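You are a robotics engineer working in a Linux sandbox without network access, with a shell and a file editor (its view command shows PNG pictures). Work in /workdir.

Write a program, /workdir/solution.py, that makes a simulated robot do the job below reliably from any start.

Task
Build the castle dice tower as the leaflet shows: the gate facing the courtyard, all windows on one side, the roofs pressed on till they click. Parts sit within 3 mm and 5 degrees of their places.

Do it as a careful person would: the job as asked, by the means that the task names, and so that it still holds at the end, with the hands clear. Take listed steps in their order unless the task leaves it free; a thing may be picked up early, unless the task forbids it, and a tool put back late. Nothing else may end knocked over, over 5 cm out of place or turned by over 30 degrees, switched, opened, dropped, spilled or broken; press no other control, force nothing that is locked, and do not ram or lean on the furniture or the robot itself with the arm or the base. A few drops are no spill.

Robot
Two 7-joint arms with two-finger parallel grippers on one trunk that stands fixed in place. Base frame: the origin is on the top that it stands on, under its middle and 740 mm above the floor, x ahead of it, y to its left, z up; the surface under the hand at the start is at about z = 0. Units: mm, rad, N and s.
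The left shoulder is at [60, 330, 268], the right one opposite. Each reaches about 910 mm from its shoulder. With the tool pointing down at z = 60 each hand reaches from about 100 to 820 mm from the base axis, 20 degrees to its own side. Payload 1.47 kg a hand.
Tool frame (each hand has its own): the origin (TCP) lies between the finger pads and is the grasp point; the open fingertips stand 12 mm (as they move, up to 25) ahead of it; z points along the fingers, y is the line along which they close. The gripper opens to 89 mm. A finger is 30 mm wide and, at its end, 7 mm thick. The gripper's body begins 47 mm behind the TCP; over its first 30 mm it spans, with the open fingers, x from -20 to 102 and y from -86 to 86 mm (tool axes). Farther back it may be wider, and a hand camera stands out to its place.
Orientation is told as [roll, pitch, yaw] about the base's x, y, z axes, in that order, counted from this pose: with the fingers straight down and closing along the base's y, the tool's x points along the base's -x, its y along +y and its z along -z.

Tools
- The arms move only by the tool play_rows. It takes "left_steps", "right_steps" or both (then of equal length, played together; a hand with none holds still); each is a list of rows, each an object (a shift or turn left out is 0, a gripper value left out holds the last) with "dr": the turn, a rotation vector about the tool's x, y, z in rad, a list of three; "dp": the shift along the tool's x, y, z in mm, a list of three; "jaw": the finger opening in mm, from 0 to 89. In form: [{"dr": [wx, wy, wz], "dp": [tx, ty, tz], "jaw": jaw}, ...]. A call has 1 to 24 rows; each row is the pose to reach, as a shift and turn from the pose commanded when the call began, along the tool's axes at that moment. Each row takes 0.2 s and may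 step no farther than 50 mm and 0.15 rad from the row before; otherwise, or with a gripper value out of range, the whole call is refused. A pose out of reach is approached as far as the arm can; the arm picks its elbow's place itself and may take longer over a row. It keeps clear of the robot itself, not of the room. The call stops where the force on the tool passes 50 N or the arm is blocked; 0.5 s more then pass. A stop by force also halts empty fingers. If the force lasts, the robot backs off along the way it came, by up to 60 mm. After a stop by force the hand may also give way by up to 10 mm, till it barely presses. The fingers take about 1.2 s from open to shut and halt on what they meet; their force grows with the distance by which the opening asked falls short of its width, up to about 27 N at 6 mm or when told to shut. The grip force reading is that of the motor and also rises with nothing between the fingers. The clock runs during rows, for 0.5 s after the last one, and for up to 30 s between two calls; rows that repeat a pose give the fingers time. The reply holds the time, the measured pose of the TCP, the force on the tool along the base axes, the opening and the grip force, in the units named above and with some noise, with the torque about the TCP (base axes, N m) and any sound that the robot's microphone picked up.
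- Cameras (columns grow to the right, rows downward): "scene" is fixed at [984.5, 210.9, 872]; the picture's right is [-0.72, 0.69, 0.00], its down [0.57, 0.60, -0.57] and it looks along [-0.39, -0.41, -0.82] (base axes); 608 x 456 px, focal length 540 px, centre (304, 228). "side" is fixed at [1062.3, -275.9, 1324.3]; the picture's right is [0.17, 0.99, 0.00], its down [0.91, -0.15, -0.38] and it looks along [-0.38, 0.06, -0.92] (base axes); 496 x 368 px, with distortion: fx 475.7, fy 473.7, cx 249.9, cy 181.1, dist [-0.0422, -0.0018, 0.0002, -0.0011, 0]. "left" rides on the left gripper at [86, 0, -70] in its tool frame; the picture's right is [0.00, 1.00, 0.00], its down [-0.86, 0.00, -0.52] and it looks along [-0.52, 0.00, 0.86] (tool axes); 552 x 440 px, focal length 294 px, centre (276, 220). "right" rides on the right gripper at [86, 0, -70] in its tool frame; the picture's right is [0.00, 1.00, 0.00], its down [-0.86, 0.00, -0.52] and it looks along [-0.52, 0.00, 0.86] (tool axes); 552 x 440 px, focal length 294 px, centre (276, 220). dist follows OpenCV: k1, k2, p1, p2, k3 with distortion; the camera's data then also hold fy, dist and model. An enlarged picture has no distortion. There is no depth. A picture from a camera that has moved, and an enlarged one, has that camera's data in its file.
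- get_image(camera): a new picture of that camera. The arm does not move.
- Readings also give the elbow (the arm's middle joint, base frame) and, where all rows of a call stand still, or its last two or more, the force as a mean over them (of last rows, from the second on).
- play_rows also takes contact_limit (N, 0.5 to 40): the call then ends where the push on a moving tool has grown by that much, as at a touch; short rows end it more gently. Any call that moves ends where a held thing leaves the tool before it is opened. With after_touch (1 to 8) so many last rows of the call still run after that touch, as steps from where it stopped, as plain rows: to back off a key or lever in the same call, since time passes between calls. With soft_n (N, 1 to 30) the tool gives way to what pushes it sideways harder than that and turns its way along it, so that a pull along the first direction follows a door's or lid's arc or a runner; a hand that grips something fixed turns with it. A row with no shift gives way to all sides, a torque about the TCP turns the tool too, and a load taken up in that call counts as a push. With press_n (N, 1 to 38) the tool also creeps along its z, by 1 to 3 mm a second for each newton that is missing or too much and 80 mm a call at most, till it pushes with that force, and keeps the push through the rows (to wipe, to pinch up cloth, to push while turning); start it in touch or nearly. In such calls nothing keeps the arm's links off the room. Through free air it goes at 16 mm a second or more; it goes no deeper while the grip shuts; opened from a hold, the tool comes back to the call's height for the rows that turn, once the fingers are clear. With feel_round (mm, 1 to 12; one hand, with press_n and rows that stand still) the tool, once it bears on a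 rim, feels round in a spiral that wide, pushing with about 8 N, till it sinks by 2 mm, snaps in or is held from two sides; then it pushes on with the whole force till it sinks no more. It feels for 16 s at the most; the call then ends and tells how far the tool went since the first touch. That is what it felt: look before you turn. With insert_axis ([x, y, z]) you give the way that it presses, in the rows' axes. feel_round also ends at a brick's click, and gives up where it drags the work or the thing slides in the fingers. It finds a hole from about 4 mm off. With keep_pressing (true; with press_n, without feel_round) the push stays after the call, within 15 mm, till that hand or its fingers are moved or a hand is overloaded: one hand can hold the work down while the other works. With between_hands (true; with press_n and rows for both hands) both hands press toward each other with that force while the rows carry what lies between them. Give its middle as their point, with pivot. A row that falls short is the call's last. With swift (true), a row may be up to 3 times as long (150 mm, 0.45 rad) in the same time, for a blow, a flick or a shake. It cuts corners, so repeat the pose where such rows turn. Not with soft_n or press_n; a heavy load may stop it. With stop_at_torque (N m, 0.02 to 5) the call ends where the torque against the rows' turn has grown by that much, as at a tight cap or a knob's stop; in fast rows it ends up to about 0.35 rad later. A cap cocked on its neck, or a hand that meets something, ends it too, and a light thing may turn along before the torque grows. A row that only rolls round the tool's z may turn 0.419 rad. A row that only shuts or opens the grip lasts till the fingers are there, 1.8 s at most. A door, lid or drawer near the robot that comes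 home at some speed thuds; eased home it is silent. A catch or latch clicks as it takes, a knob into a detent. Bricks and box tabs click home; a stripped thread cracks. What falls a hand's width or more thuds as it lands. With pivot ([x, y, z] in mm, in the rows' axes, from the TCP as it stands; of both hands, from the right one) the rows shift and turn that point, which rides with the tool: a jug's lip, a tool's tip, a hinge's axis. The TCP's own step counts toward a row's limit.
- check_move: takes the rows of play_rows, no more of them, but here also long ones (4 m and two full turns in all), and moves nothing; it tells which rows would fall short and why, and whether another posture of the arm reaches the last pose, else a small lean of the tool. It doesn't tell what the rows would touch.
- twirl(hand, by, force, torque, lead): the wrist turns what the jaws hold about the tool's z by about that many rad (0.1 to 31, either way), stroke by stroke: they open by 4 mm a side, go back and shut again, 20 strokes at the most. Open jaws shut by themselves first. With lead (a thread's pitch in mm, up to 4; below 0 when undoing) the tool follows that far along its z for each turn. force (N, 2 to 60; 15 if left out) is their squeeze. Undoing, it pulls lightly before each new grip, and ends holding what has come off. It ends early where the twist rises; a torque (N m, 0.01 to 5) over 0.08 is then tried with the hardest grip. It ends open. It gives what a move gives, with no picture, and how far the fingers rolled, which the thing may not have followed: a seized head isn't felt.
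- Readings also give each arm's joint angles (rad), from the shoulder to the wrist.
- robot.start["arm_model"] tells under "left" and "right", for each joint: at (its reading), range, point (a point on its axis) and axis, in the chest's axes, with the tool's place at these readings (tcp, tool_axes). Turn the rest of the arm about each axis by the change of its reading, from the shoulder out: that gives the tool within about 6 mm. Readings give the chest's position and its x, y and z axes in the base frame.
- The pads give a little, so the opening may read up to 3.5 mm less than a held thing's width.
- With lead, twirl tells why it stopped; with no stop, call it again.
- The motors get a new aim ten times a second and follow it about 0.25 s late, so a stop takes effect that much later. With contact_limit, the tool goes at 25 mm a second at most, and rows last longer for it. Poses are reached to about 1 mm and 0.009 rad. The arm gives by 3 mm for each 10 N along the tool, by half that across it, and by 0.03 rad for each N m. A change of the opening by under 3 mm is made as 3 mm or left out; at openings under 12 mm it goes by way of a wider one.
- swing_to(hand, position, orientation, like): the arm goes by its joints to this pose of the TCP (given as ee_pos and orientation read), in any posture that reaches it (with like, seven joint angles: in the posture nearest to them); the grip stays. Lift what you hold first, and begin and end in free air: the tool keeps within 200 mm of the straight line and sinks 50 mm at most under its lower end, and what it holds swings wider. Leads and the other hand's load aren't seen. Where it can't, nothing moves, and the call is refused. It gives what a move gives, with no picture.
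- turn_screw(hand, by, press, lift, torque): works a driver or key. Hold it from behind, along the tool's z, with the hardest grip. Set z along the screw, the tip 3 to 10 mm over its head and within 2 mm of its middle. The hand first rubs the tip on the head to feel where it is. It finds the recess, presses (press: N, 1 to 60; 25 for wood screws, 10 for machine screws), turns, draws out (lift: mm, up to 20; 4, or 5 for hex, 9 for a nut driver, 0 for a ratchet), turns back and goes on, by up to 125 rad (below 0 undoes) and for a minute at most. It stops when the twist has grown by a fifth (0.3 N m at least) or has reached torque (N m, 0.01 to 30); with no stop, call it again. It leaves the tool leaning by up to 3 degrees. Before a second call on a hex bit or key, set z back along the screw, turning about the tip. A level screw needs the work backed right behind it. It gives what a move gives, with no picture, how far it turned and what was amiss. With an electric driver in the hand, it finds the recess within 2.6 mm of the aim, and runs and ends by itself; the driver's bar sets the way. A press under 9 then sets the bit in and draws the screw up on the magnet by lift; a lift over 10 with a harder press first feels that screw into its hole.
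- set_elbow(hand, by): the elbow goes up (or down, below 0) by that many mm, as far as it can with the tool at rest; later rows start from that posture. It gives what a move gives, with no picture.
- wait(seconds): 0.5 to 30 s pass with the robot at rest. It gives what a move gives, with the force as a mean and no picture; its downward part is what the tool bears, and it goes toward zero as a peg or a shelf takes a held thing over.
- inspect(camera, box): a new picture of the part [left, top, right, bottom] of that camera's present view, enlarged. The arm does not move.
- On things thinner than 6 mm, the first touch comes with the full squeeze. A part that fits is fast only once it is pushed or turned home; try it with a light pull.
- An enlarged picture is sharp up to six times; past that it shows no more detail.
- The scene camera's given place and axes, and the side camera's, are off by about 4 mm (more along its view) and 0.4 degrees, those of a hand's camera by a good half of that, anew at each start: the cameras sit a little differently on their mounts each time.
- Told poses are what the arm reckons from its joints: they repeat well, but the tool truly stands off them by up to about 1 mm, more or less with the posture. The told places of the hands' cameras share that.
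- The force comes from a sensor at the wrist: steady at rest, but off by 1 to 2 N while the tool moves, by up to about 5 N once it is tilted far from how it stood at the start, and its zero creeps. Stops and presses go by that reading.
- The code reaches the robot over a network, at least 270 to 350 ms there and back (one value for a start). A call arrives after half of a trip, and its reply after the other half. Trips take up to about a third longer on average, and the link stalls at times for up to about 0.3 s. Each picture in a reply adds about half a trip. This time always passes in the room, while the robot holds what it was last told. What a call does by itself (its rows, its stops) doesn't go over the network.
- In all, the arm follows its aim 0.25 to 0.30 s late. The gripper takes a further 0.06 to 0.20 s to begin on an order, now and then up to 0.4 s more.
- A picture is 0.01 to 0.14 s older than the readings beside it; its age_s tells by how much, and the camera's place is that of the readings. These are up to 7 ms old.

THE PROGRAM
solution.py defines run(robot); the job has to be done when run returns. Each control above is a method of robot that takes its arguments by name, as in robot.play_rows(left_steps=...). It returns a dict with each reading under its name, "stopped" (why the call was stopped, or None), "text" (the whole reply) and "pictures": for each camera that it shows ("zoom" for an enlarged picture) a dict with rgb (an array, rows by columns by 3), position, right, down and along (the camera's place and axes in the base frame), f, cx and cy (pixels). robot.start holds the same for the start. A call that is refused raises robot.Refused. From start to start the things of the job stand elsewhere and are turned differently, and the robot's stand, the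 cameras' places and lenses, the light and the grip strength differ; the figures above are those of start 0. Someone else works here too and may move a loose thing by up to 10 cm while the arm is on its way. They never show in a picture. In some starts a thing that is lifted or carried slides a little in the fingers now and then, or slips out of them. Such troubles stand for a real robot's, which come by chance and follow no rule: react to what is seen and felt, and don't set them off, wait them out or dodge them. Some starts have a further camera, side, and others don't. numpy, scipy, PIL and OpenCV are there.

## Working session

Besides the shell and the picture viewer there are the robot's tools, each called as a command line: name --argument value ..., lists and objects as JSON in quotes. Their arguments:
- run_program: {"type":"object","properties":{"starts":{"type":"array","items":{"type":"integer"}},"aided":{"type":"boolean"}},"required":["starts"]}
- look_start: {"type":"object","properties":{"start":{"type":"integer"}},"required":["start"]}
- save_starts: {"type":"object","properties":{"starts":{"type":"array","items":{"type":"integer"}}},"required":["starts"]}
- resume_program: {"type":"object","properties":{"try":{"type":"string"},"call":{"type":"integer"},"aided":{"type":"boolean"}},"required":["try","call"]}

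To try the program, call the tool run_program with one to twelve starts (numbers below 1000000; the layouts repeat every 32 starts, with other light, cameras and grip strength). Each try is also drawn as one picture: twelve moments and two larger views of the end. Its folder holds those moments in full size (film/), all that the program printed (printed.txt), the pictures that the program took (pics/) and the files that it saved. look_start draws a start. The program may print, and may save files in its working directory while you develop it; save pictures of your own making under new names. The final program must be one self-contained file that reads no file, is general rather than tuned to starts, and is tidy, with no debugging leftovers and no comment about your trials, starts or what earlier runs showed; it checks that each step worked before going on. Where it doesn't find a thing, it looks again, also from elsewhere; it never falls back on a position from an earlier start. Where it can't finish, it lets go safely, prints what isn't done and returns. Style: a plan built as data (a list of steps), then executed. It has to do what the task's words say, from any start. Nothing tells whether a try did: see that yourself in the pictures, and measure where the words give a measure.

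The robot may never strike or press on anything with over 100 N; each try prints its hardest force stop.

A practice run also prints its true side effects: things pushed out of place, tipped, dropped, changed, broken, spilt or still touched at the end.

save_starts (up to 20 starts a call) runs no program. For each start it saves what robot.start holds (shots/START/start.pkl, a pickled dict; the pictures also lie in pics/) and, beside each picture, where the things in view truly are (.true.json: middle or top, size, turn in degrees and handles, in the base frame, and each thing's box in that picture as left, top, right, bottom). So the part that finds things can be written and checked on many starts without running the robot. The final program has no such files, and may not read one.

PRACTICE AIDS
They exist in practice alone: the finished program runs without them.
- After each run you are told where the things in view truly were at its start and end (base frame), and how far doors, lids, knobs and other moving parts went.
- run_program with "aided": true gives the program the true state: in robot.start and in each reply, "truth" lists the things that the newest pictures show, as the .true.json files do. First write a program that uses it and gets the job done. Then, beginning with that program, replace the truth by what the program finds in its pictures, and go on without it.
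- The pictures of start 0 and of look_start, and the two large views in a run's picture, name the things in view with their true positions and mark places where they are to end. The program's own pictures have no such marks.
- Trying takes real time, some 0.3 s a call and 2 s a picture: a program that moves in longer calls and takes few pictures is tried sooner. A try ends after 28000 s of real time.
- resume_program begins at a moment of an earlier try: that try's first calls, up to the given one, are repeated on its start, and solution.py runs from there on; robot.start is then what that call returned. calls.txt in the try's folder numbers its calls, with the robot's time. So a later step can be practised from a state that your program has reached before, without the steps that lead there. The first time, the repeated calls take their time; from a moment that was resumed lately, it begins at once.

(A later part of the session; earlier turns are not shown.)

```bash
cd /workdir && cat dev/hook.py dev/show.py dev/multi.py dev/resume.py dev/offline.py
```

```text
# ---- development log
import pickle as _pickle, time as _time, sys as _sys, traceback as _tb
np.set_printoptions(precision=2, suppress=True, linewidth=250)
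_LOG, _STATE, _LINES, _print = [], {}, [], print


def print(*a):
    line = ' '.join(map(str, a))
    _LINES.append(line)
    with open('dev.txt', 'a') as f:
        f.write(line + '\n')
    if not line.startswith((' ', '=')):
        _print(line)


class _Proxy:
    def __init__(self, robot):
        self._r, self.start, self.Refused, self.n = robot, robot.start, robot.Refused, _STATE.get('n', 0)

    def __getattr__(self, name):
        def call(**kw):
            self.n += 1
            try:
                r = getattr(self._r, name)(**kw)
            except self.Refused as e:
                self.n -= 1
                print(f'    #{self.n} REFUSED {name} {e}')
                raise
            side = kw.get('hand') or ('left' if 'left_steps' in kw else 'right' if 'right_steps' in kw else None)
            if side:
                rows = kw.get(side + '_steps', [{}])
                opt = {k: np.round(v, 2).tolist() for k, v in kw.items() if k in ('contact_limit', 'press_n', 'insert_axis', 'soft_n')}
                heard = [l for l in r['text'].split('\n') if l.startswith('heard')]
                who = [f.f_code.co_name for f, _ in _tb.walk_stack(_sys._getframe(1))]
                who = [w for w in who if w not in ('play', 'glide', 'carry', 'w', 'swing', 'bear_down', 'call')][:2]
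                print(f"    #{self.n} t{r['t']:.0f} {side[0]} {name[:5]} {'<'.join(who)} n{len(rows)} {opt or ''} p{np.array(r[side + '_ee_pos'])} "
                      f"F{np.array(r[side + '_wrist_force'])} o{r[side + '_opening']} {heard or ''} {(r['stopped'] or '')[:90]}")
            return r
        return call


def _wrap(owner, name, after=None, before=None):
    f = getattr(owner, name) if not isinstance(owner, dict) else owner[name]

    def w(*a, **k):
        b = before(*a, **k) if before else None
        t = _time.process_time()
        r = f(*a, **k)
        if after:
            after(r, b, _time.process_time() - t, *a, **k)
        return r
    w.__name__ = name
    owner.__setitem__(name, w) if isinstance(owner, dict) else setattr(owner, name, w)


def _v(pose):
    return f"{pose[:3, 3]} h{heading(pose) / DEG:.1f} l{lean(pose) / DEG:.1f}"


def _d(a, b):
    v = to_vector(inv(a) @ b)
    return f"d{v[:3]} r{v[3:] / DEG}"


def _name(shape):
    return next((k for k, s in SHAPES.items() if s is shape), '?')


def _looked(view, b, dt, arm, points=None):
    table = _STATE['table']
    who = [f.f_code.co_name for f, _ in _tb.walk_stack(_sys._getframe(1)) if f.f_code.co_name not in ('w', 'close_up')][0]
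    view.entry = dict(n=table.robot.n, who=who, side=arm.side, pose=view.pose, f=view.f, cx=view.centre[0] + .5, cy=view.centre[1] + .5,
                      png=cv2.imencode('.png', view.rgb)[1], mat=view.mat, tool=arm.tool, opening=arm.opening, fits=[],
                      things=[(t.kind, t.pose, t.seat, t is arm.load) for t in table.known()], leaflet=table.leaflet[1])
    _LOG.append(view.entry)
    print(f'    #{table.robot.n} look {len(_LOG) - 1} {who}')


def _fitted(r, b, dt, view, shape, pose, *a, **k):
    who = [f.f_code.co_name for f, _ in _tb.walk_stack(_sys._getframe(1)) if f.f_code.co_name not in ('w', 'close_up')][0]
    if who == 'measure_load' and a[0][0] > 4:
        _STATE.setdefault('wide', []).append(r)
        if len(_STATE['wide']) < 9:
            return
        r = max(_STATE['wide'], key=lambda x: x.quality + (x is r) * -(0.1 + 0.008 * shape.farthest(pose, r.pose)))
        _STATE['wide'] = []
        print(f'      wide q{r.quality:.2f} {_d(pose, r.pose)}')
    elif who not in ('lock_on', 'settled', 'search', 'calibrate', 'lock_on_askew') and hasattr(view, 'entry'):
        view.entry['fits'].append((who, _name(shape), pose, r.pose, r.quality))
        print(f'      {who} {_name(shape)} q{r.quality:.2f} {_d(pose, r.pose)}')


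def _sighted(r, b, dt, table, thing, pose, view, others):
    view.entry['fits'].append(('note', thing.kind, pose, thing.pose, 1))
    print(f'      seen {thing.kind} {_v(thing.pose)}')


def _chosen(r, b, dt, table, thing, goals):
    ways = r
    final = ways and min(apart(ways[-1].end, g) for g in goals) < 1
    if not ways:
        print(f"== {thing.kind} NO WAY w0 from {_v(thing.pose)} ({dt:.0f}s)")
    for way in ways:
        print(f"== {thing.kind} {'RELAY' * (not final)}{'HAND' * (len(ways) > 1)} {way.arm.side} c{way.cost:.1f} tilt {lean(way.source @ way.grip.hold @ DOWN) / DEG:.0f}>"
              f"{lean(way.end @ way.grip.hold @ DOWN) / DEG:.0f} w{way.grip.width} from {_v(way.source)} to {_v(way.end)} ({dt:.0f}s)")


def _played(r, b, dt, arm, rows, **options):
    if arm.load and 'mouth' in _STATE:
        print(f"         rel {_d(_STATE['mouth'], arm.load.pose)}")


def _enter(table, arm, mouth, fitting, attempt):
    _STATE['mouth'] = mouth


def _leave(r, b, dt, table, arm, mouth, fitting, attempt):
    del _STATE['mouth']
    print(f"   in {arm.load.kind} attempt {attempt} {r} {_d(mouth, arm.load.pose)}")


def _snapshot(table, step=None):
    holder = lambda shape: next((k for k, s in SHAPES.items() if s.holder is shape), None)
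    lens = lambda v: dict(f=v.f, cx=v.centre[0] + .5, cy=v.centre[1] + .5, size=v.size, mat=v.mat)
    _SNAPS[table.robot.n] = dict(n=table.robot.n, things=[dict(vars(t)) for t in table.things], arm_model=table.robot.start['arm_model'],
                                 fixtures=[(holder(s), p) for s, p in table.fixtures[1:]], leaflet=(LEAFLETS.index(table.leaflet[0]), table.leaflet[1]),
                                 arms=[(a.mount, lens(a.lens)) for a in table.arms])
    print(f'   snapshot {table.robot.n}')


def _restore(table, snap):
    for t, d in zip(table.things, snap['things']):
        vars(t).update(d)
    table.fixtures[1:] = [(SHAPES[k].holder, p) for k, p in snap['fixtures']]
    table.leaflet = LEAFLETS[snap['leaflet'][0]], snap['leaflet'][1]
    for a, (mount, lens) in zip(table.arms, snap['arms']):
        a.mount, a.lens.mat, a.settled = mount, lens['mat'], False


_SNAPS = {}
for _n in ('fetch', 'press', 'turn'):
    _wrap(Builder, _n, None, _snapshot)
_wrap(Arm, 'holds_at', None, lambda arm, pose: print(f'      holds {_d(arm.load.pose, pose)} in tool {(inv(arm.tool) @ pose)[:3, 3]}'))
_wrap(Arm, 'look', _looked)
_wrap(Arm, 'play', _played)
_wrap(globals(), 'fit', _fitted)
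_wrap(globals(), 'lock_on', _fitted)
_wrap(globals(), 'lock_on_askew', _fitted)
_wrap(Table, 'note_sighting', _sighted)
_wrap(Table, 'candidates', lambda r, b, dt, table, view, thing, others: print(
    f'      search {thing.kind} {dt:.0f}s', *[f'{x.quality:.2f}@{x.pose[0, 3]:.0f},{x.pose[1, 3]:.0f}' + 'L' * int(lean(x.pose) > .2) for x in r[:6]]))
_wrap(Table, '__init__', lambda r, b, dt, table, *a: _STATE.update(table=table))
_wrap(Table, 'survey', lambda r, b, dt, table: print('   leaflet', LEAFLETS.index(table.leaflet[0]), _v(table.leaflet[1])))
_wrap(Builder, 'choose', _chosen)
_wrap(globals(), 'best_turn', lambda w, b, dt, arms, shape, pose, angle, solids: print(f'== turn {angle / DEG:.1f}', w and f'{w.arm.side} c{w.cost:.1f} by {heading(inv(pose) @ w.end) / DEG:.0f} tilt {lean(w.source @ w.grip.hold @ DOWN) / DEG:.0f}'))
_wrap(globals(), 'plumbed', lambda r, b, dt, view, shape, pose, about: hasattr(view, 'entry') and view.entry['fits'].append(('plumbed', _name(shape), pose, r, 1)))
_wrap(Builder, 'dip_in', _leave, _enter)
_wrap(Builder, 'drop_in', _leave, _enter)
_run = run


def run(robot):
    snap = globals().get('_RESUME')
    if snap:
        _STATE['n'] = snap['n']
    proxy = _Proxy(robot)
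    if snap:
        pictures = {side: dict(lens, rgb=np.zeros((*lens['size'][::-1], 3), 'u1'), position=np.zeros(3), right=(1, 0, 0), down=(0, 1, 0), along=(0, 0, 1))
                    for side, (_, lens) in zip(('left', 'right'), snap['arms'])}
        proxy.start = dict(robot.start, arm_model=snap['arm_model'], pictures=pictures)
        if 'left_ee_pos' not in proxy.start:
            proxy.start = dict(proxy.wait(seconds=0.5), arm_model=snap['arm_model'], pictures=pictures)
        Table.survey = lambda table: _restore(table, snap)
    try:
        _run(proxy)
    finally:
        _pickle.dump(_SNAPS, open('snaps.pkl', 'wb'))
        _pickle.dump(_LOG, open('log.pkl', 'wb'))
        import resource
        print(f'peak MB {resource.getrusage(resource.RUSAGE_SELF).ru_maxrss // 1024} cpu {_time.process_time():.0f}')
"""show.py run i j k ... : overlays of logged looks"""
import sys; sys.path.insert(0,'/workdir/dev')
from load import *; from views import *
M=load('abcd')
L=pickle.load(open(f'/workdir/runs/{sys.argv[1]}/log.pkl','rb')); ims=[]
raw='raw' in sys.argv
for i in [int(a) for a in sys.argv[2:] if a!='raw']:
    e=L[i]; v=view_of(M,e); items=[]
    for who,k,p0,p1,q in e['fits']:
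        if k not in M.SHAPES or raw or who=='settled': continue
        oth=[(M.SHAPES[kk],p) for kk,p,_,_ in e['things'] if not (kk==k and M.apart(p,p0)<15)]+[(M.fingers_shape(round(e['opening'])),e['tool'])]
        items.append((M.SHAPES[k],p1,oth,(0,255,0) if q>.62 else (0,0,255)))
    im=draw(v,items); cv2.putText(im,f"{i} {e['who']} "+' '.join(f'{f[4]:.2f}' for f in e['fits'][:6]),(4,16),0,.5,(255,255,0),1); ims.append(im)
sheet(ims,3 if len(ims)!=4 else 2,'/workdir/tmp/a.png')
"""multi.py run:i,j,k run:i ... [raw]: overlays of logged looks of several runs"""
import sys; sys.path.insert(0,'/workdir/dev')
from load import *; from views import *
M=load('abcd'); ims=[]; raw='raw' in sys.argv
for a in sys.argv[1:]:
    if ':' not in a: continue
    r,ii=a.split(':'); L=pickle.load(open(f'/workdir/runs/{r}/log.pkl','rb'))
    for i in map(int,ii.split(',')):
        e=L[i]; v=view_of(M,e); items={}
        for who,k,p0,p1,q in e['fits']:
            if k not in M.SHAPES or raw: continue
            oth=[(M.SHAPES[kk],p) for kk,p,_,_ in e['things'] if not (kk==k and M.apart(p,p0)<15)]+[(M.fingers_shape(round(e['opening'])),e['tool'])]
            items[k,len(items) if who=='is_gone' else 0]=(M.SHAPES[k],p1,oth,(0,255,0) if q>.62 else (0,0,255))
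        im=draw(v,items.values()); cv2.putText(im,f"{r[4:]} {i} {e['who']} "+' '.join(f'{f[4]:.2f}' for f in e['fits'][:5]),(4,16),0,.5,(255,255,0),1); ims.append(im)
sheet(ims,3 if len(ims)!=4 else 2,'/workdir/tmp/a.png')
"""resume.py RUN n [extra.py]: builds solution.py that starts from the snapshot at call n"""
import sys,pickle,subprocess
snap=pickle.load(open(f'/workdir/runs/{sys.argv[1]}/snaps.pkl','rb'))[int(sys.argv[2])]
open('/workdir/tmp/resume_extra.py','w').write(f'\n_RESUME = _pickle.loads({pickle.dumps(snap)!r})\n'+(open(sys.argv[3]).read() if len(sys.argv)>3 else ''))
subprocess.run(['/workdir/dev/mk.sh','tmp/resume_extra.py'])
"""a Builder set up from the truth of a saved start, with a purely kinematic robot"""
import sys; sys.path.insert(0,'/workdir/dev')
from load import *; from views import *
M=load(); globals().update({k:v for k,v in vars(M).items() if not k.startswith('__')})
np.set_printoptions(precision=2,suppress=True,linewidth=200)
LEAF=pickle.load(open('/workdir/tmp/leaf.pkl','rb'))
class R:
    class Refused(Exception): pass
def put(arm,joints=None,tool=None):
    if joints is None:
        joints,lee=arm.chain.solve(tool[None],arm.joints); joints=joints[0]
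        if lee[0]<0: arm.readings.setdefault('warn',[]).append('unreach')
    tool=arm.chain.tools(joints)[0]
    arm.readings.update({arm.side+'_joint angles':joints,arm.side+'_ee_pos':tool[:3,3],arm.side+'_orientation':Rotation.from_matrix((tool@DOWN)[:3,:3]).as_euler('xyz')})
    if arm.load: arm.load.pose=arm.tool@inv(arm.grip.hold)
Arm.swing=lambda a,j:put(a,j)
Arm.glide=lambda a,g,*x,**k:put(a,tool=g)
Arm.jaw=lambda a,o:a.readings.update({a.side+'_opening':o})
def builder(s):
    r=R(); r.start=start(s)
    b=Builder(r,[Thing(kind,home) for home,kinds in KIT.items() for kind in kinds])
    b.park()
    for t in truth(s):
        k=kind_of(t); p=true_pose(M,t)
        if t['tilt']>20: p=SHAPES[k].stood(p,4)
        th=[x for x in b.all(k) if not x.known]
        if th: b.relocate(th[0],p)
    def mean(*kinds): return np.mean([t.pose[:3,3] for t in b.known() if t.kind in kinds],0)
    lr=b.all('long rampart')[0].pose; h=heading(lr)
    sr=b.all('short rampart')[0].pose[:3,3]; d=(sr-mean('long rampart'))[:2]; 
    if d@[np.cos(h),np.sin(h)]<0: h+=np.pi
    b.relocate(b.all('white tray')[0],frame(sr*(1,1,0),h)@frame((-75,95,0),np.pi/2))
    b.relocate(b.all('orange tray')[0],frame(mean('gatehouse','crown','beige storey','purple storey')*(1,1,0),h+np.pi/2))
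    b.leaflet=(LEAFLETS[0],LEAF[s][0]) if s!=25 else (LEAFLETS[1],frame((334,-117,0),44*DEG))
    return b
def desc(ways,final):
    if not ways: return 'NONE'
    return ('' if final else 'RELAY ')+'+'.join(f"{w.arm.side[0]} c{w.cost:.1f} t{lean(w.source@w.grip.hold@DOWN)/DEG:.0f}>{lean(w.end@w.grip.hold@DOWN)/DEG:.0f}" for w in ways)
def play(b,t,ways,spot=False):
    w=ways[0]; a=w.arm
    try:
        if a.opening>w.grip.opening+3: a.jaw(w.grip.opening)
        b.travel(a,shifted(w.source@w.grip.hold,HOVER*UP)); a.glide(w.source@w.grip.hold); a.jaw(w.grip.width); a.load,a.grip=t,w.grip
        if spot:
            for k in range(1,11): a.glide(w.source@frame(yaw=k/10*heading(inv(w.source)@w.end))@w.grip.hold)
        else:
            a.glide(shifted(a.tool,HOVER*UP))
            if len(ways)>1:
                b.travel(a,w.end@w.grip.hold); g=a; w=ways[1]; a=w.arm; a.jaw(w.grip.opening)
                b.move(a,shifted(w.source@w.grip.hold,HOVER*UP)) or a.readings.setdefault("warn",[]).append("NOTAKE"); a.glide(w.source@w.grip.hold); a.jaw(w.grip.width); a.load,a.grip=t,w.grip
                g.load=None; g.glide(g.tool@frame((0,0,-80)))
            b.travel(a,shifted(w.end@w.grip.hold,HOVER*UP)); a.glide(w.end@w.grip.hold)
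        t.pose=w.end; b.release(a)
        return ' '.join(a.readings.pop('warn',[]))
    except Trouble as e:
        for a in b.arms: a.load=None; put(a,a.chain.solve(a.rest[None])[0][0])
        t.pose=ways[-1].end
        return f' !!{e}'
def simulate(b,mess=None,quiet=True):
    out=[]
    for step in PLAN:
        if step.action=='turn':
            t=b.all(step.kind)[0]
            for k in range(4):
                if t.seat is None or not b.left_of(step): break
                w=best_turn(b.arms,t.shape,t.pose,-heading(t.seat),b.solids(t))
                if not w: out.append('NOTURN'); break
                out.append(f'turn {heading(t.seat)/DEG:.0f} '+desc([w],1)+play(b,t,[w],True)); t.seat=inv(b.courtyard.pose)@w.end
        if step.action=='press':
            for t in b.all('roof'):
                try: b.fingertips_over(apply(t.pose,26*UP),b.solids(*b.all('roof')))
                except Trouble as e: out.append(f'press !!{e}')
        if step.action=='check':
            try: assert b.hover_over(b.courtyard.middle); b.park()
            except Trouble as e: out.append(f'check !!{e}')
        if step.action!='fetch': continue
        while b.left_of(step):
            loose=[t for t in b.all(step.kind) if t.seat is None and t.known]
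            if not loose: out.append(step.kind+' unseen'); break
            t=max(loose,key=lambda t:round(lean(t.pose)))
            tag=mess(b,t) if mess else ''
            seats=[seat@turn for seat in b.left_of(step) for turn in equal_turns(t.shape)]
            ds=[]; t0=time.time(); L='L'*int(lean(t.pose)>1); show=bool(tag); goals=[b.courtyard.pose@x for x in seats]
            for k in range(4):
                ways=b.choose(t,goals); final=ways and min(apart(ways[-1].end,g) for g in goals)<1
                note=play(b,t,ways) if ways else ''; ds.append(desc(ways,final)+note)
                show|=not final or (ways[0].cost>1.5 and not L) or bool(note)
                if not ways or final: break
            if show: out.append(f"{t.kind[:5]}{L}{tag or ''} {' / '.join(ds)} ({time.time()-t0:.0f}s)")
            t.seat=inv(b.courtyard.pose)@ways[-1].end if ways and final else seats[0]; t.pose=b.courtyard.pose@t.seat
    return out
if __name__=='__main__':
    for s in map(int,sys.argv[1:]): print(s,' | '.join(simulate(builder(s))),flush=True)
```

```bash
cd /workdir && python dev/multi.py 025_start2:32,36,43,44,51 025_start3:38,45,47,49 025_start36:72,74,92
```

```text
(no output)
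```

View /workdir/tmp/a.png

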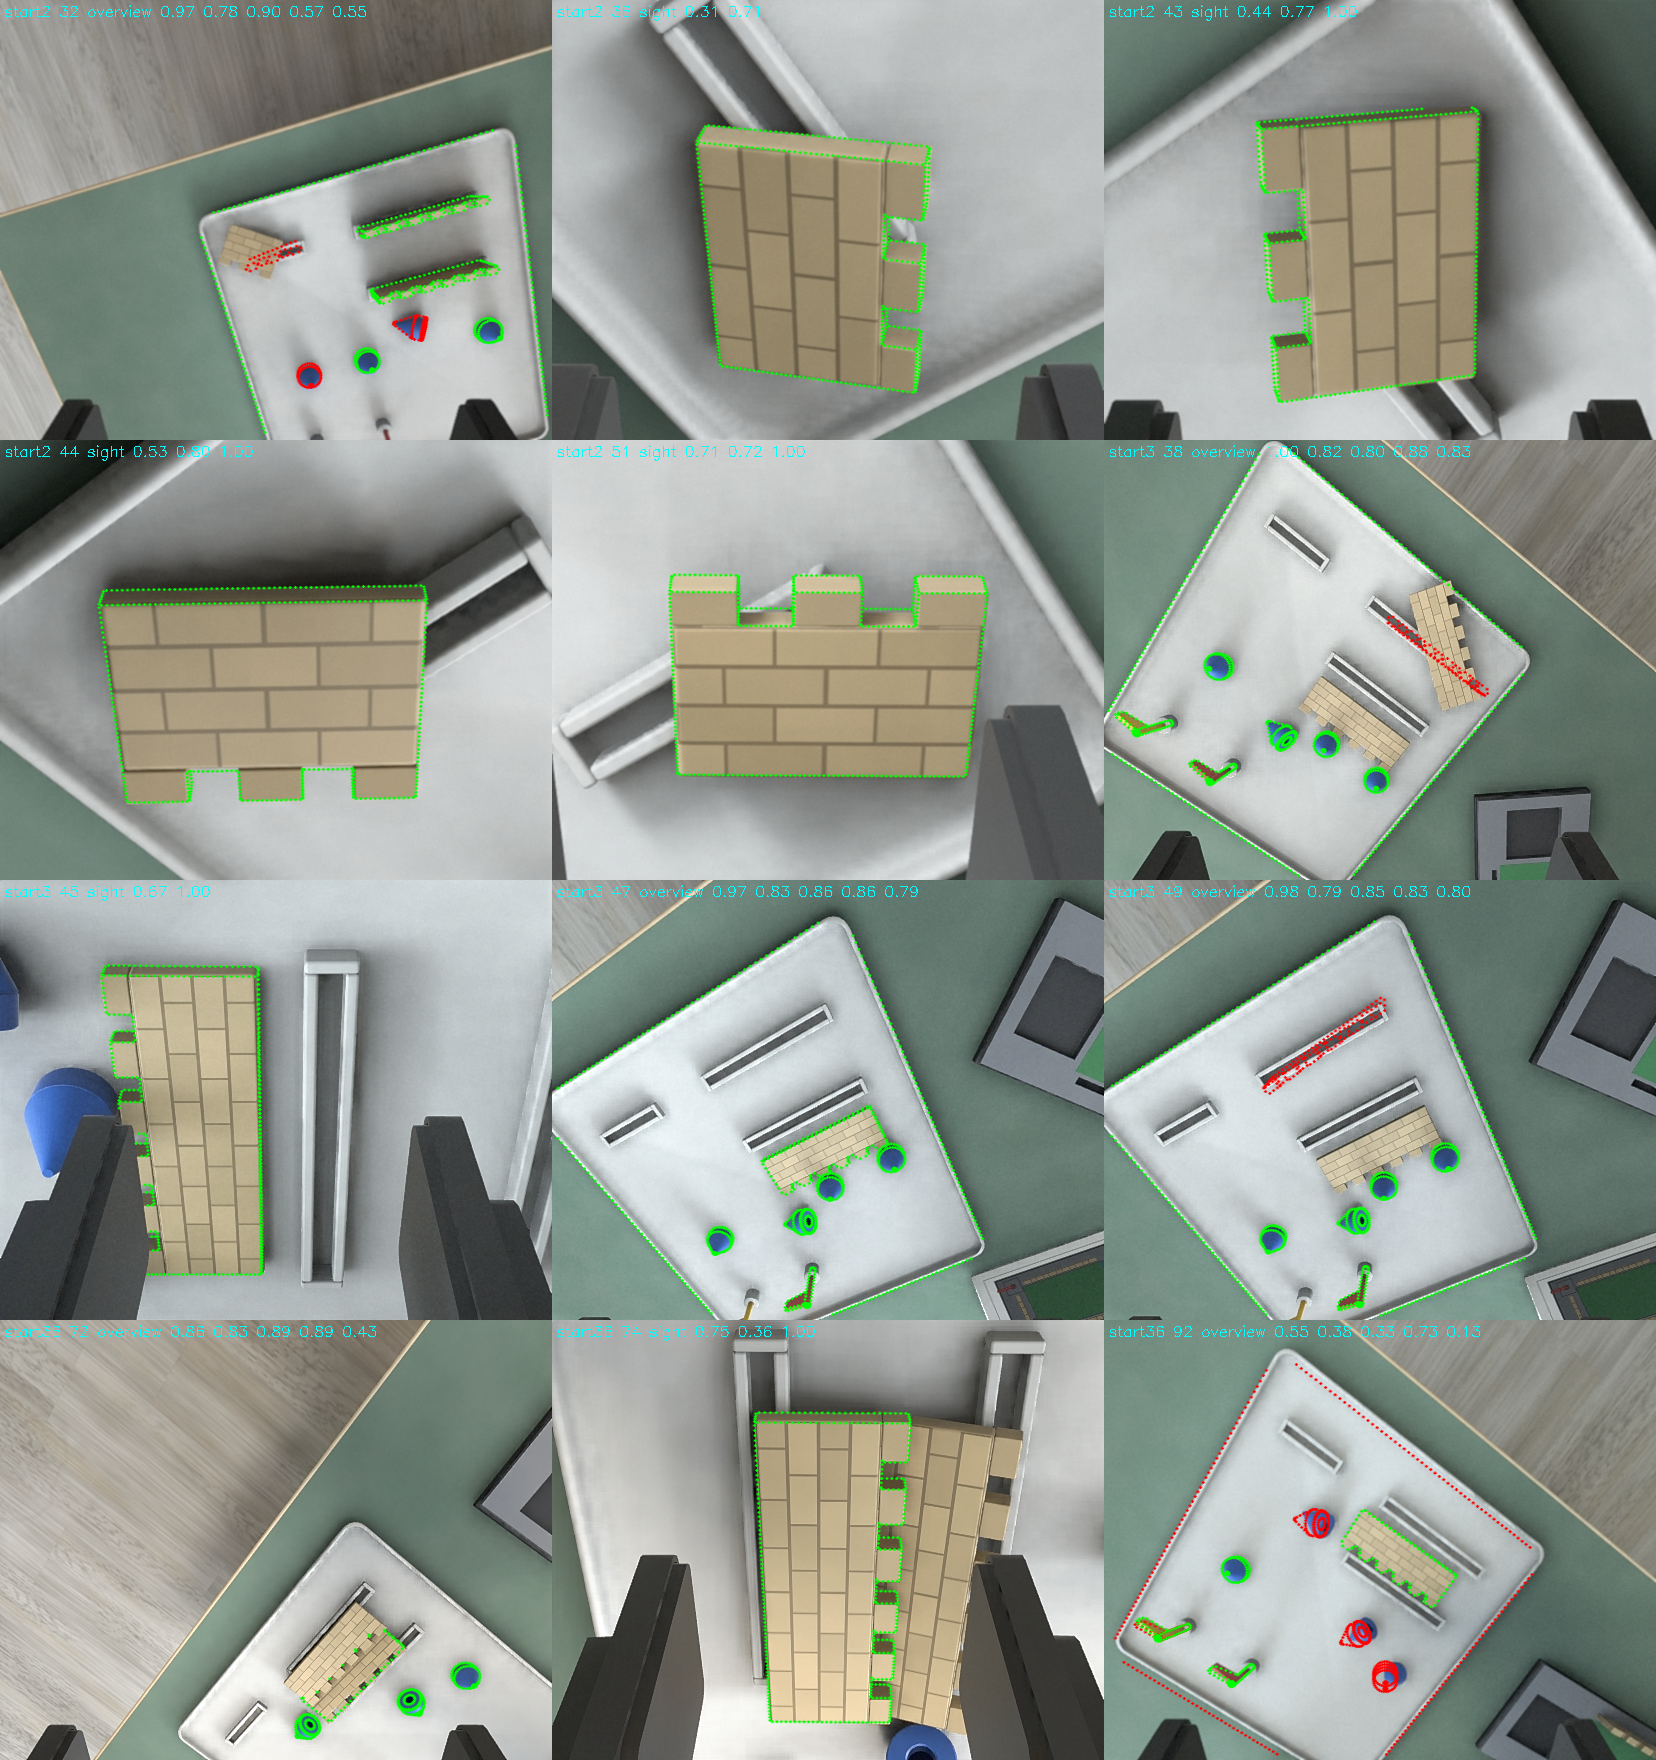

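```bash
cd /workdir && awk '/== short rampart HAND left c2.2/{f=1} f{print; n++} n>32{exit}' runs/025_start2/dev.txt | cut -c1-220; grep -l "slipped" runs/0[01]*/printed.txt runs/02[0-4]*/printed.txt | while read f; do echo $f; grep -h slipped $f; done
```

```text
== short rampart HAND left c2.2 tilt 17>90 w45.74 from [670.34 178.33   5.4 ] h-123.2 l75.8 to [430. 120. 255.] h0.0 l0.0 (0s)
== short rampart HAND right c0.3 tilt 0>0 w4.5 from [430. 120. 255.] h180.0 l0.0 to [ 444.56 -133.34    8.29] h-114.8 l0.1 (0s)
    #155 t382 l swing move<travel n1  p[659.5 190.7  88.7] F[ 0.6 -0.4 -0.2] o44.4  
    #157 look 44 sight
      sight short rampart q0.53 d[-0.96 -1.18  2.42] r[0.29 0.7  0.19]
      search short rampart 2s 0.34@645,198L 0.26@673,187 0.26@667,181 0.30@667,210L 0.24@666,168 0.24@662,184
      sight short rampart q0.80 d[ 0.55  5.02 -1.34] r[ 5.01 -0.63 -1.35]
      seen short rampart [670.83 179.27   9.28] h-123.3 l81.1
    #158 t389 l play_ take<_dropping n3  p[655.8 193.2  72.3] F[ 0.3 -0.5  0. ] o50.4  
    #159 t392 l play_ take<_dropping n12 {'contact_limit': 5} p[656.8 192.1  35.6] F[ 0.4 -0.3  3.9] o50.9  
    #160 t393 l play_ jaw<take n1  p[656.7 192.   35.7] F[ 0.3 -0.2  3.8] o50.9  
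    #161 t395 l play_ take<_dropping n4  p[656.3 192.6  87.8] F[ 0.3 -0.7  0.3] o50.4  
fetch: the fingers did not get hold of the short rampart
    #162 t398 l swing move<park n1  p[329.4 499.9 330.1] F[ 0.6 -0.4  0.4] o50.4  
    #163 t401 r swing move<travel n1  p[ 554.1 -139.9  284.9] F[-0.1  0.3  0. ] o88.8  
    #165 look 45 check
      follow courtyard q0.95 d[0.16 0.01 0.26] r[ 0.   -0.   -0.05]
      is_gone pillar q0.80 d[ 0.32 -0.35  0.14] r[ 0.05 -0.03  0.21]
      is_gone pillar q0.84 d[-0.54  0.06 -0.01] r[-0.05  0.01  0.74]
   snapshot 165
    #166 t406 r swing move<park n1  p[ 331.1 -499.8  329.9] F[ 0.  -0.1 -0.2] o88.8  
    #167 t409 l swing move<travel n1  p[641.4 193.7 290.3] F[ 0.3 -0.3  0.2] o50.4  
    #168 t411 l play_ jaw<hover_over n1  p[641.9 192.2 290.1] F[ 0.4 -0.5  0.3] o88.3  
    #170 look 46 overview
      is_gone long rampart q0.77 d[ 0.2  -0.36 -0.19] r[ 0.01 -0.   -0.  ]
      is_gone long rampart q0.91 d[ 0.97 -0.18  0.02] r[0.02 0.   0.33]
      is_gone roof q0.60 d[ 1.43 -0.08 -0.15] r[ 0.    0.01 -0.  ]
    #171 look 47 is_gone
      is_gone roof q0.72 d[-0.12 -0.18 -0.03] r[-0.01 -0.01 -0.32]
      is_gone roof q0.64 d[0.07 2.69 0.46] r[ 4.73 -0.07  2.42]
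      is_gone roof q0.55 d[-0.06  0.47 -0.24] r[-0.01 -0.    0.  ]
    #172 look 48 is_gone
      is_gone roof q0.76 d[-0.23  0.02 -0.49] r[-0.06 -0.02 -0.03]
runs/017_start36/printed.txt
fetch: the short rampart slipped out of the fingers
runs/017_start49/printed.txt
fetch: the short rampart slipped out of the fingers
runs/017_start57/printed.txt
fetch: the short rampart slipped out of the fingers
runs/023_start36/printed.txt
fetch: the long rampart slipped out of the fingers
runs/023_start49/printed.txt
fetch: the short rampart slipped out of the fingers
runs/024_start49/printed.txt
fetch: the gatehouse slipped out of the fingers
runs/024_start51/printed.txt
fetch: the long rampart slipped out of the fingers
```

```bash
cd /workdir && python dev/multi.py 025_start51:49,51,53,55,83,85 025_start36:21,24,40,46,49,50; ls runs/025_start2
```

```text
calls.txt
dev.txt
film
film.png
log.pkl
pics
printed.txt
snaps.pkl
solution.py
```

View /workdir/tmp/a.png

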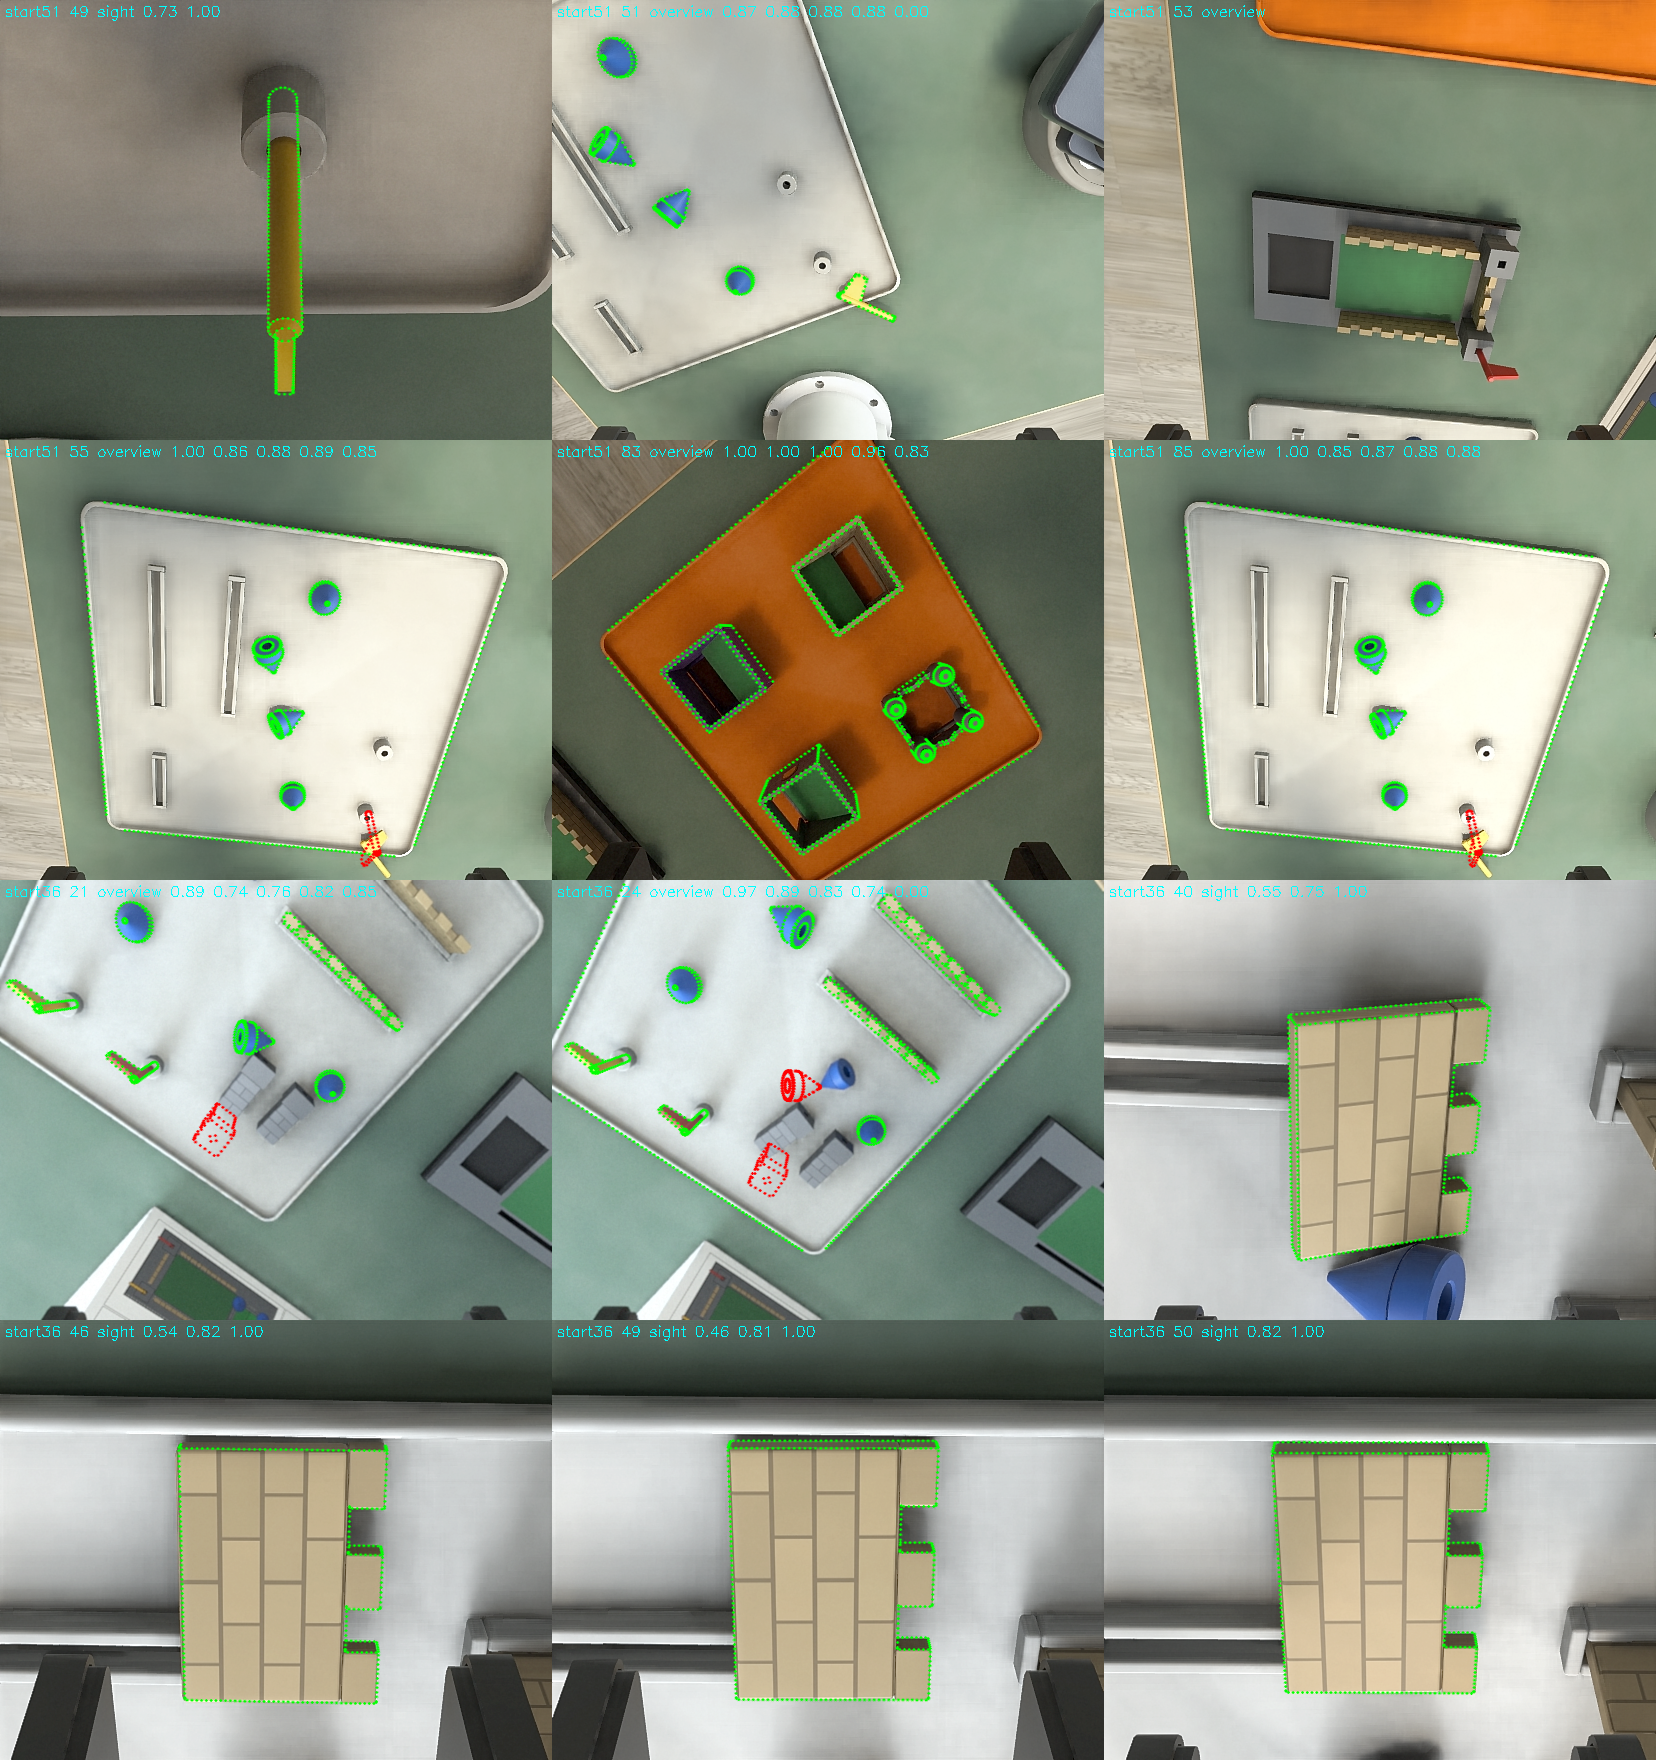

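```bash
cd /workdir && grep -hE "drag|NO WAY" runs/025_start36/dev.txt runs/025_start3/dev.txt | grep -v swing | cut -c1-200 | head -70; grep -h "seen white tray\|seen long" runs/025_start36/dev.txt runs/025_start3/dev.txt
```

```text
== pillar NO WAY w0 from [476.28  20.02  11.06] h-6.8 l88.1 (13s)
    #66 t200 r play_ drag<fetch n4  p[498.1  17.5  53.8] F[-0.2  0.2 -0.1] o0.0  
    #67 t202 r play_ drag<fetch n24 {'contact_limit': 3} p[499.1  17.7  48.2] F[0.1 0.  0.5] o0.0  stopped in row 8 (right hand): the force on the tool changed by as much as was asked; the 
    #68 t206 r play_ drag<fetch n16 {'press_n': 4, 'soft_n': 8} p[458.   17.4  46.1] F[-0.1 -0.2 -0.2] o0.0  
    #69 t209 r play_ drag<fetch n4  p[459.   18.3 101.5] F[-0.1 -0.2 -0.2] o0.0  
== pillar NO WAY w0 from [476.02  54.55  11.82] h5.6 l88.1 (22s)
    #71 t234 r play_ drag<fetch n4  p[497.   53.4  56.7] F[ 0.   0.  -0.1] o0.0  
    #72 t237 r play_ drag<fetch n24 {'contact_limit': 3} p[498.4  54.   48.1] F[0.2 0.2 0.9] o0.0  stopped in row 11 (right hand): the force on the tool changed by as much as was asked; the
    #73 t241 r play_ drag<fetch n16 {'press_n': 4, 'soft_n': 8} p[470.   24.1  46.7] F[ 0.4 -2.2  5. ] o0.0  
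    #74 t243 r play_ drag<fetch n4  p[469.7  25.3 100.3] F[-0.1  0.2  0. ] o0.0  
== short rampart NO WAY w0 from [639.62 154.99  15.52] h0.2 l109.5 (0s)
    #165 t469 l play_ drag<fetch n4  p[639.4 138.8  51.1] F[ 0.1 -0.3 -0.2] o0.0  
    #166 t472 l play_ drag<fetch n24 {'contact_limit': 3} p[640.  138.2  39.8] F[ 0.  -0.1  0.3] o0.0  stopped in row 13 (left hand): the force on the tool changed by as much as was asked; the 
    #167 t476 l play_ drag<fetch n16 {'press_n': 4, 'soft_n': 8} p[679.6 139.3  37.3] F[-0.7 -0.1  2.3] o0.0  
    #168 t478 l play_ drag<fetch n4  p[679.9 139.1  91.9] F[ 0.4 -0.1 -0.6] o0.0  
== short rampart NO WAY w0 from [660.42 154.7    7.65] h2.3 l89.3 (0s)
    #181 t510 l play_ drag<fetch n4  p[661.2 137.8  47.9] F[ 0.2 -0.3 -0.2] o0.0  
    #182 t513 l play_ drag<fetch n24 {'contact_limit': 3} p[661.7 137.6  39.8] F[ 0.7 -0.1  0.5] o0.0  stopped in row 11 (left hand): the force on the tool changed by as much as was asked; the 
    #183 t517 l play_ drag<fetch n16 {'press_n': 4, 'soft_n': 8} p[701.4 137.5  36. ] F[-2.4 -0.2  4.6] o0.0  
    #184 t519 l play_ drag<fetch n4  p[701.2 137.9  89.3] F[ 0.3 -0.3 -0.6] o0.0  
== short rampart NO WAY w0 from [665.68 152.67   6.84] h0.8 l88.2 (0s)
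    #200 t554 l play_ drag<fetch n4  p[666.3 135.4  47.3] F[ 0.5 -0.2 -0.2] o0.0  
    #201 t557 l play_ drag<fetch n24 {'contact_limit': 3} p[665.9 135.5  38.2] F[ 0.6 -0.3  0.2] o0.0  stopped in row 10 (left hand): the force on the tool changed by as much as was asked; the 
    #202 t561 l play_ drag<fetch n16 {'press_n': 4, 'soft_n': 8} p[705.5 135.7  36. ] F[-1.2 -0.4  2.8] o0.0  
    #203 t563 l play_ drag<fetch n4  p[705.8 135.7  89.3] F[ 0.7 -0.3 -0.4] o0.0  
== long rampart NO WAY w0 from [591.94  66.85   6.65] h89.8 l90.0 (0s)
== long rampart NO WAY w0 from [625.57  65.2    6.67] h-91.4 l74.9 (0s)
    #389 t992 l play_ drag<fetch n4  p[609.6  64.6  49.4] F[ 0.7 -0.3 -0.3] o0.0  
    #390 t995 l play_ drag<fetch n24 {'contact_limit': 3} p[609.7  64.9  39.9] F[ 1.  -0.3  0.5] o0.0  stopped in row 12 (left hand): the force on the tool changed by as much as was asked; the 
    #391 t999 l play_ drag<fetch n16 {'press_n': 4, 'soft_n': 8} p[636.4  37.   32.7] F[-4.2  2.6  4.2] o0.0  
    #392 t1001 l play_ drag<fetch n4  p[638.1  37.2  87.2] F[ 0.6 -0.5 -0.2] o0.0  
== long rampart NO WAY w0 from [643.37  59.46   5.56] h-88.7 l90.0 (0s)
    #412 t1034 l play_ drag<fetch n4  p[626.9  59.1  40.4] F[ 0.7 -0.3 -0.3] o0.0  
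    #413 t1037 l play_ drag<fetch n24 {'contact_limit': 3} p[626.8  59.1  32.8] F[ 0.4 -0.2  0.3] o0.0  stopped in row 9 (left hand): the force on the tool changed by as much as was asked; the c
    #414 t1041 l play_ drag<fetch n16 {'press_n': 4, 'soft_n': 8} p[641.5  22.6  33.1] F[-0.6  2.1  3.7] o0.0  
    #415 t1043 l play_ drag<fetch n4  p[641.6  21.7  86.3] F[ 0.6 -0.2 -0.5] o0.0  
== long rampart NO WAY w0 from [644.48  59.63   7.27] h-89.3 l90.0 (0s)
    #429 t1075 l play_ drag<fetch n4  p[627.6  59.2  42. ] F[ 0.8 -0.4  0. ] o0.0  
    #430 t1078 l play_ drag<fetch n24 {'contact_limit': 3} p[627.6  59.1  33. ] F[ 0.7 -0.4  0.2] o0.0  stopped in row 11 (left hand): the force on the tool changed by as much as was asked; the 
    #431 t1082 l play_ drag<fetch n16 {'press_n': 4, 'soft_n': 8} p[642.9  22.5  34.5] F[-1.2  2.5  4.3] o0.0  
    #432 t1084 l play_ drag<fetch n4  p[642.8  22.6  88.2] F[ 0.8 -0.3 -0.3] o0.0  
== long rampart NO WAY w0 from [646.99  57.63   6.43] h-89.3 l90.0 (0s)
    #445 t1110 l play_ drag<fetch n4  p[630.8  56.8  40.9] F[ 0.6 -0.6 -0.4] o0.0  
    #446 t1113 l play_ drag<fetch n24 {'contact_limit': 3} p[630.6  57.1  32.8] F[ 1.  -0.5  0.1] o0.0  stopped in row 11 (left hand): the force on the tool changed by as much as was asked; the 
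    #447 t1117 l play_ drag<fetch n16 {'press_n': 4, 'soft_n': 8} p[644.2  20.1  33.1] F[-2.6  2.9  4.3] o0.0  
    #448 t1119 l play_ drag<fetch n4  p[645.7  20.1  87.5] F[ 0.9 -0.6 -0.6] o0.0  
== long rampart NO WAY w0 from [571.41  49.31   4.64] h-92.5 l89.7 (0s)
    #235 t515 l play_ drag<fetch n4  p[554.8  50.3  39.6] F[-0.4  0.4  0. ] o0.0  
    #236 t518 l play_ drag<fetch n24 {'contact_limit': 3} p[555.1  50.2  32.7] F[-0.5  0.2  0.5] o0.0  stopped in row 8 (left hand): the force on the tool changed by as much as was asked; the c
    #237 t522 l play_ drag<fetch n16 {'press_n': 4, 'soft_n': 8} p[581.6  74.6  34. ] F[-4.6 -3.3  5.5] o0.0  
    #238 t524 l play_ drag<fetch n4  p[582.8  78.1  86. ] F[-0.3  0.2 -0.1] o0.0  
== long rampart NO WAY w0 from [573.17  52.23   5.27] h-91.6 l90.1 (0s)
    #251 t554 l play_ drag<fetch n4  p[556.   52.9  39.3] F[-0.4  0.4 -0.2] o0.0  
    #252 t556 l play_ drag<fetch n24 {'contact_limit': 3} p[556.3  52.7  32.4] F[-0.4  0.4  0.2] o0.0  stopped in row 8 (left hand): the force on the tool changed by as much as was asked; the c
    #253 t560 l play_ drag<fetch n16 {'press_n': 4, 'soft_n': 8} p[584.2  80.4  34.9] F[-2.5 -1.6  5. ] o0.0  
    #254 t562 l play_ drag<fetch n4  p[584.9  81.   87.6] F[-0.5  0.5 -0.2] o0.0  
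== long rampart NO WAY w0 from [574.16  53.04   4.75] h-91.6 l90.7 (0s)
    #267 t590 l play_ drag<fetch n4  p[557.5  53.7  39.1] F[-0.5  0.5  0.3] o0.0  
    #268 t593 l play_ drag<fetch n24 {'contact_limit': 3} p[556.9  53.   32.9] F[-0.5  0.7  0.5] o0.0  stopped in row 8 (left hand): the force on the tool changed by as much as was asked; the c
    #269 t597 l play_ drag<fetch n16 {'press_n': 4, 'soft_n': 8} p[584.8  81.   32.7] F[-4.2 -1.1  4.5] o0.0  
    #270 t598 l play_ drag<fetch n4  p[585.2  81.4  87. ] F[-0.4  0.7 -0.1] o0.0  
== long rampart NO WAY w0 from [589.3   60.16   5.84] h-90.6 l90.0 (0s)
    #293 t634 l play_ drag<fetch n4  p[572.3  60.4  40.4] F[-0.3  0.8  0. ] o0.0  
    #294 t637 l play_ drag<fetch n24 {'contact_limit': 3} p[572.6  60.4  32.6] F[-0.2  0.5  0.3] o0.0  stopped in row 9 (left hand): the force on the tool changed by as much as was asked; the c
    #295 t641 l play_ drag<fetch n16 {'press_n': 4, 'soft_n': 8} p[585.7  94.   32.7] F[-4.5 -3.5  4.6] o0.0  
    #296 t643 l play_ drag<fetch n4  p[587.5  97.6  86.7] F[-0.3  0.8  0. ] o0.0  
== long rampart NO WAY w0 from [590.72  58.61   6.19] h-91.3 l90.0 (0s)
    #308 t668 r play_ drag<fetch n4  p[573.7  59.4  40.8] F[-0.3  0.3  0.7] o0.0  
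    #309 t670 r play_ drag<fetch n24 {'contact_limit': 3} p[573.8  59.   33.4] F[-0.2  0.   1. ] o0.0  stopped in row 8 (right hand): the force on the tool changed by as much as was asked; the 
    #310 t674 r play_ drag<fetch n16 {'press_n': 4, 'soft_n': 8} p[587.5  96.5  33.2] F[-3.2 -2.1  3.5] o0.0  
      seen white tray [552.37  95.55  -2.46] h-0.1 l0.1
      seen long rampart [648.84  49.91   4.05] h89.9 l0.0
      seen long rampart [594.97  50.48   3.87] h89.9 l0.0
      seen long rampart [595.05  50.01   3.73] h90.1 l0.0
      seen long rampart [649.25  49.48   3.54] h89.8 l0.0
      seen long rampart [650.71  62.51  10.06] h-89.7 l90.0
      seen long rampart [591.94  66.85   6.65] h89.8 l90.0
      seen long rampart [650.27  63.14  12.08] h-89.9 l89.9
      seen long rampart [651.22  62.37  12.71] h-90.0 l87.1
      seen long rampart [625.57  65.2    6.67] h-91.4 l74.9
      seen long rampart [650.93  62.59  11.39] h-90.1 l87.1
      seen long rampart [643.37  59.46   5.56] h-88.7 l90.0
      seen long rampart [644.48  59.63   7.27] h-89.3 l90.0
      seen long rampart [646.99  57.63   6.43] h-89.3 l90.0
      seen white tray [549.7   97.17  -1.79] h178.3 l0.4
      seen long rampart [643.08  48.52   4.13] h88.1 l0.0
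      seen long rampart [588.3   49.98   3.92] h88.4 l0.3
      seen long rampart [589.49  49.29   3.37] h88.3 l0.2
      seen long rampart [643.6   47.91   3.43] h88.1 l0.1
      seen long rampart [559.08  50.32   5.79] h88.2 l90.0
      seen long rampart [638.38  37.05  10.78] h53.7 l89.7
      seen long rampart [637.33  37.34  11.22] h53.7 l89.6
      seen long rampart [571.41  49.31   4.64] h-92.5 l89.7
      seen long rampart [573.17  52.23   5.27] h-91.6 l90.1
      seen long rampart [574.16  53.04   4.75] h-91.6 l90.7
      seen white tray [564.76 106.27  -2.34] h179.4 l0.1
      seen long rampart [589.3   60.16   5.84] h-90.6 l90.0
      seen long rampart [590.72  58.61   6.19] h-91.3 l90.0
      seen long rampart [592.01  60.3    6.14] h-90.5 l90.0
```

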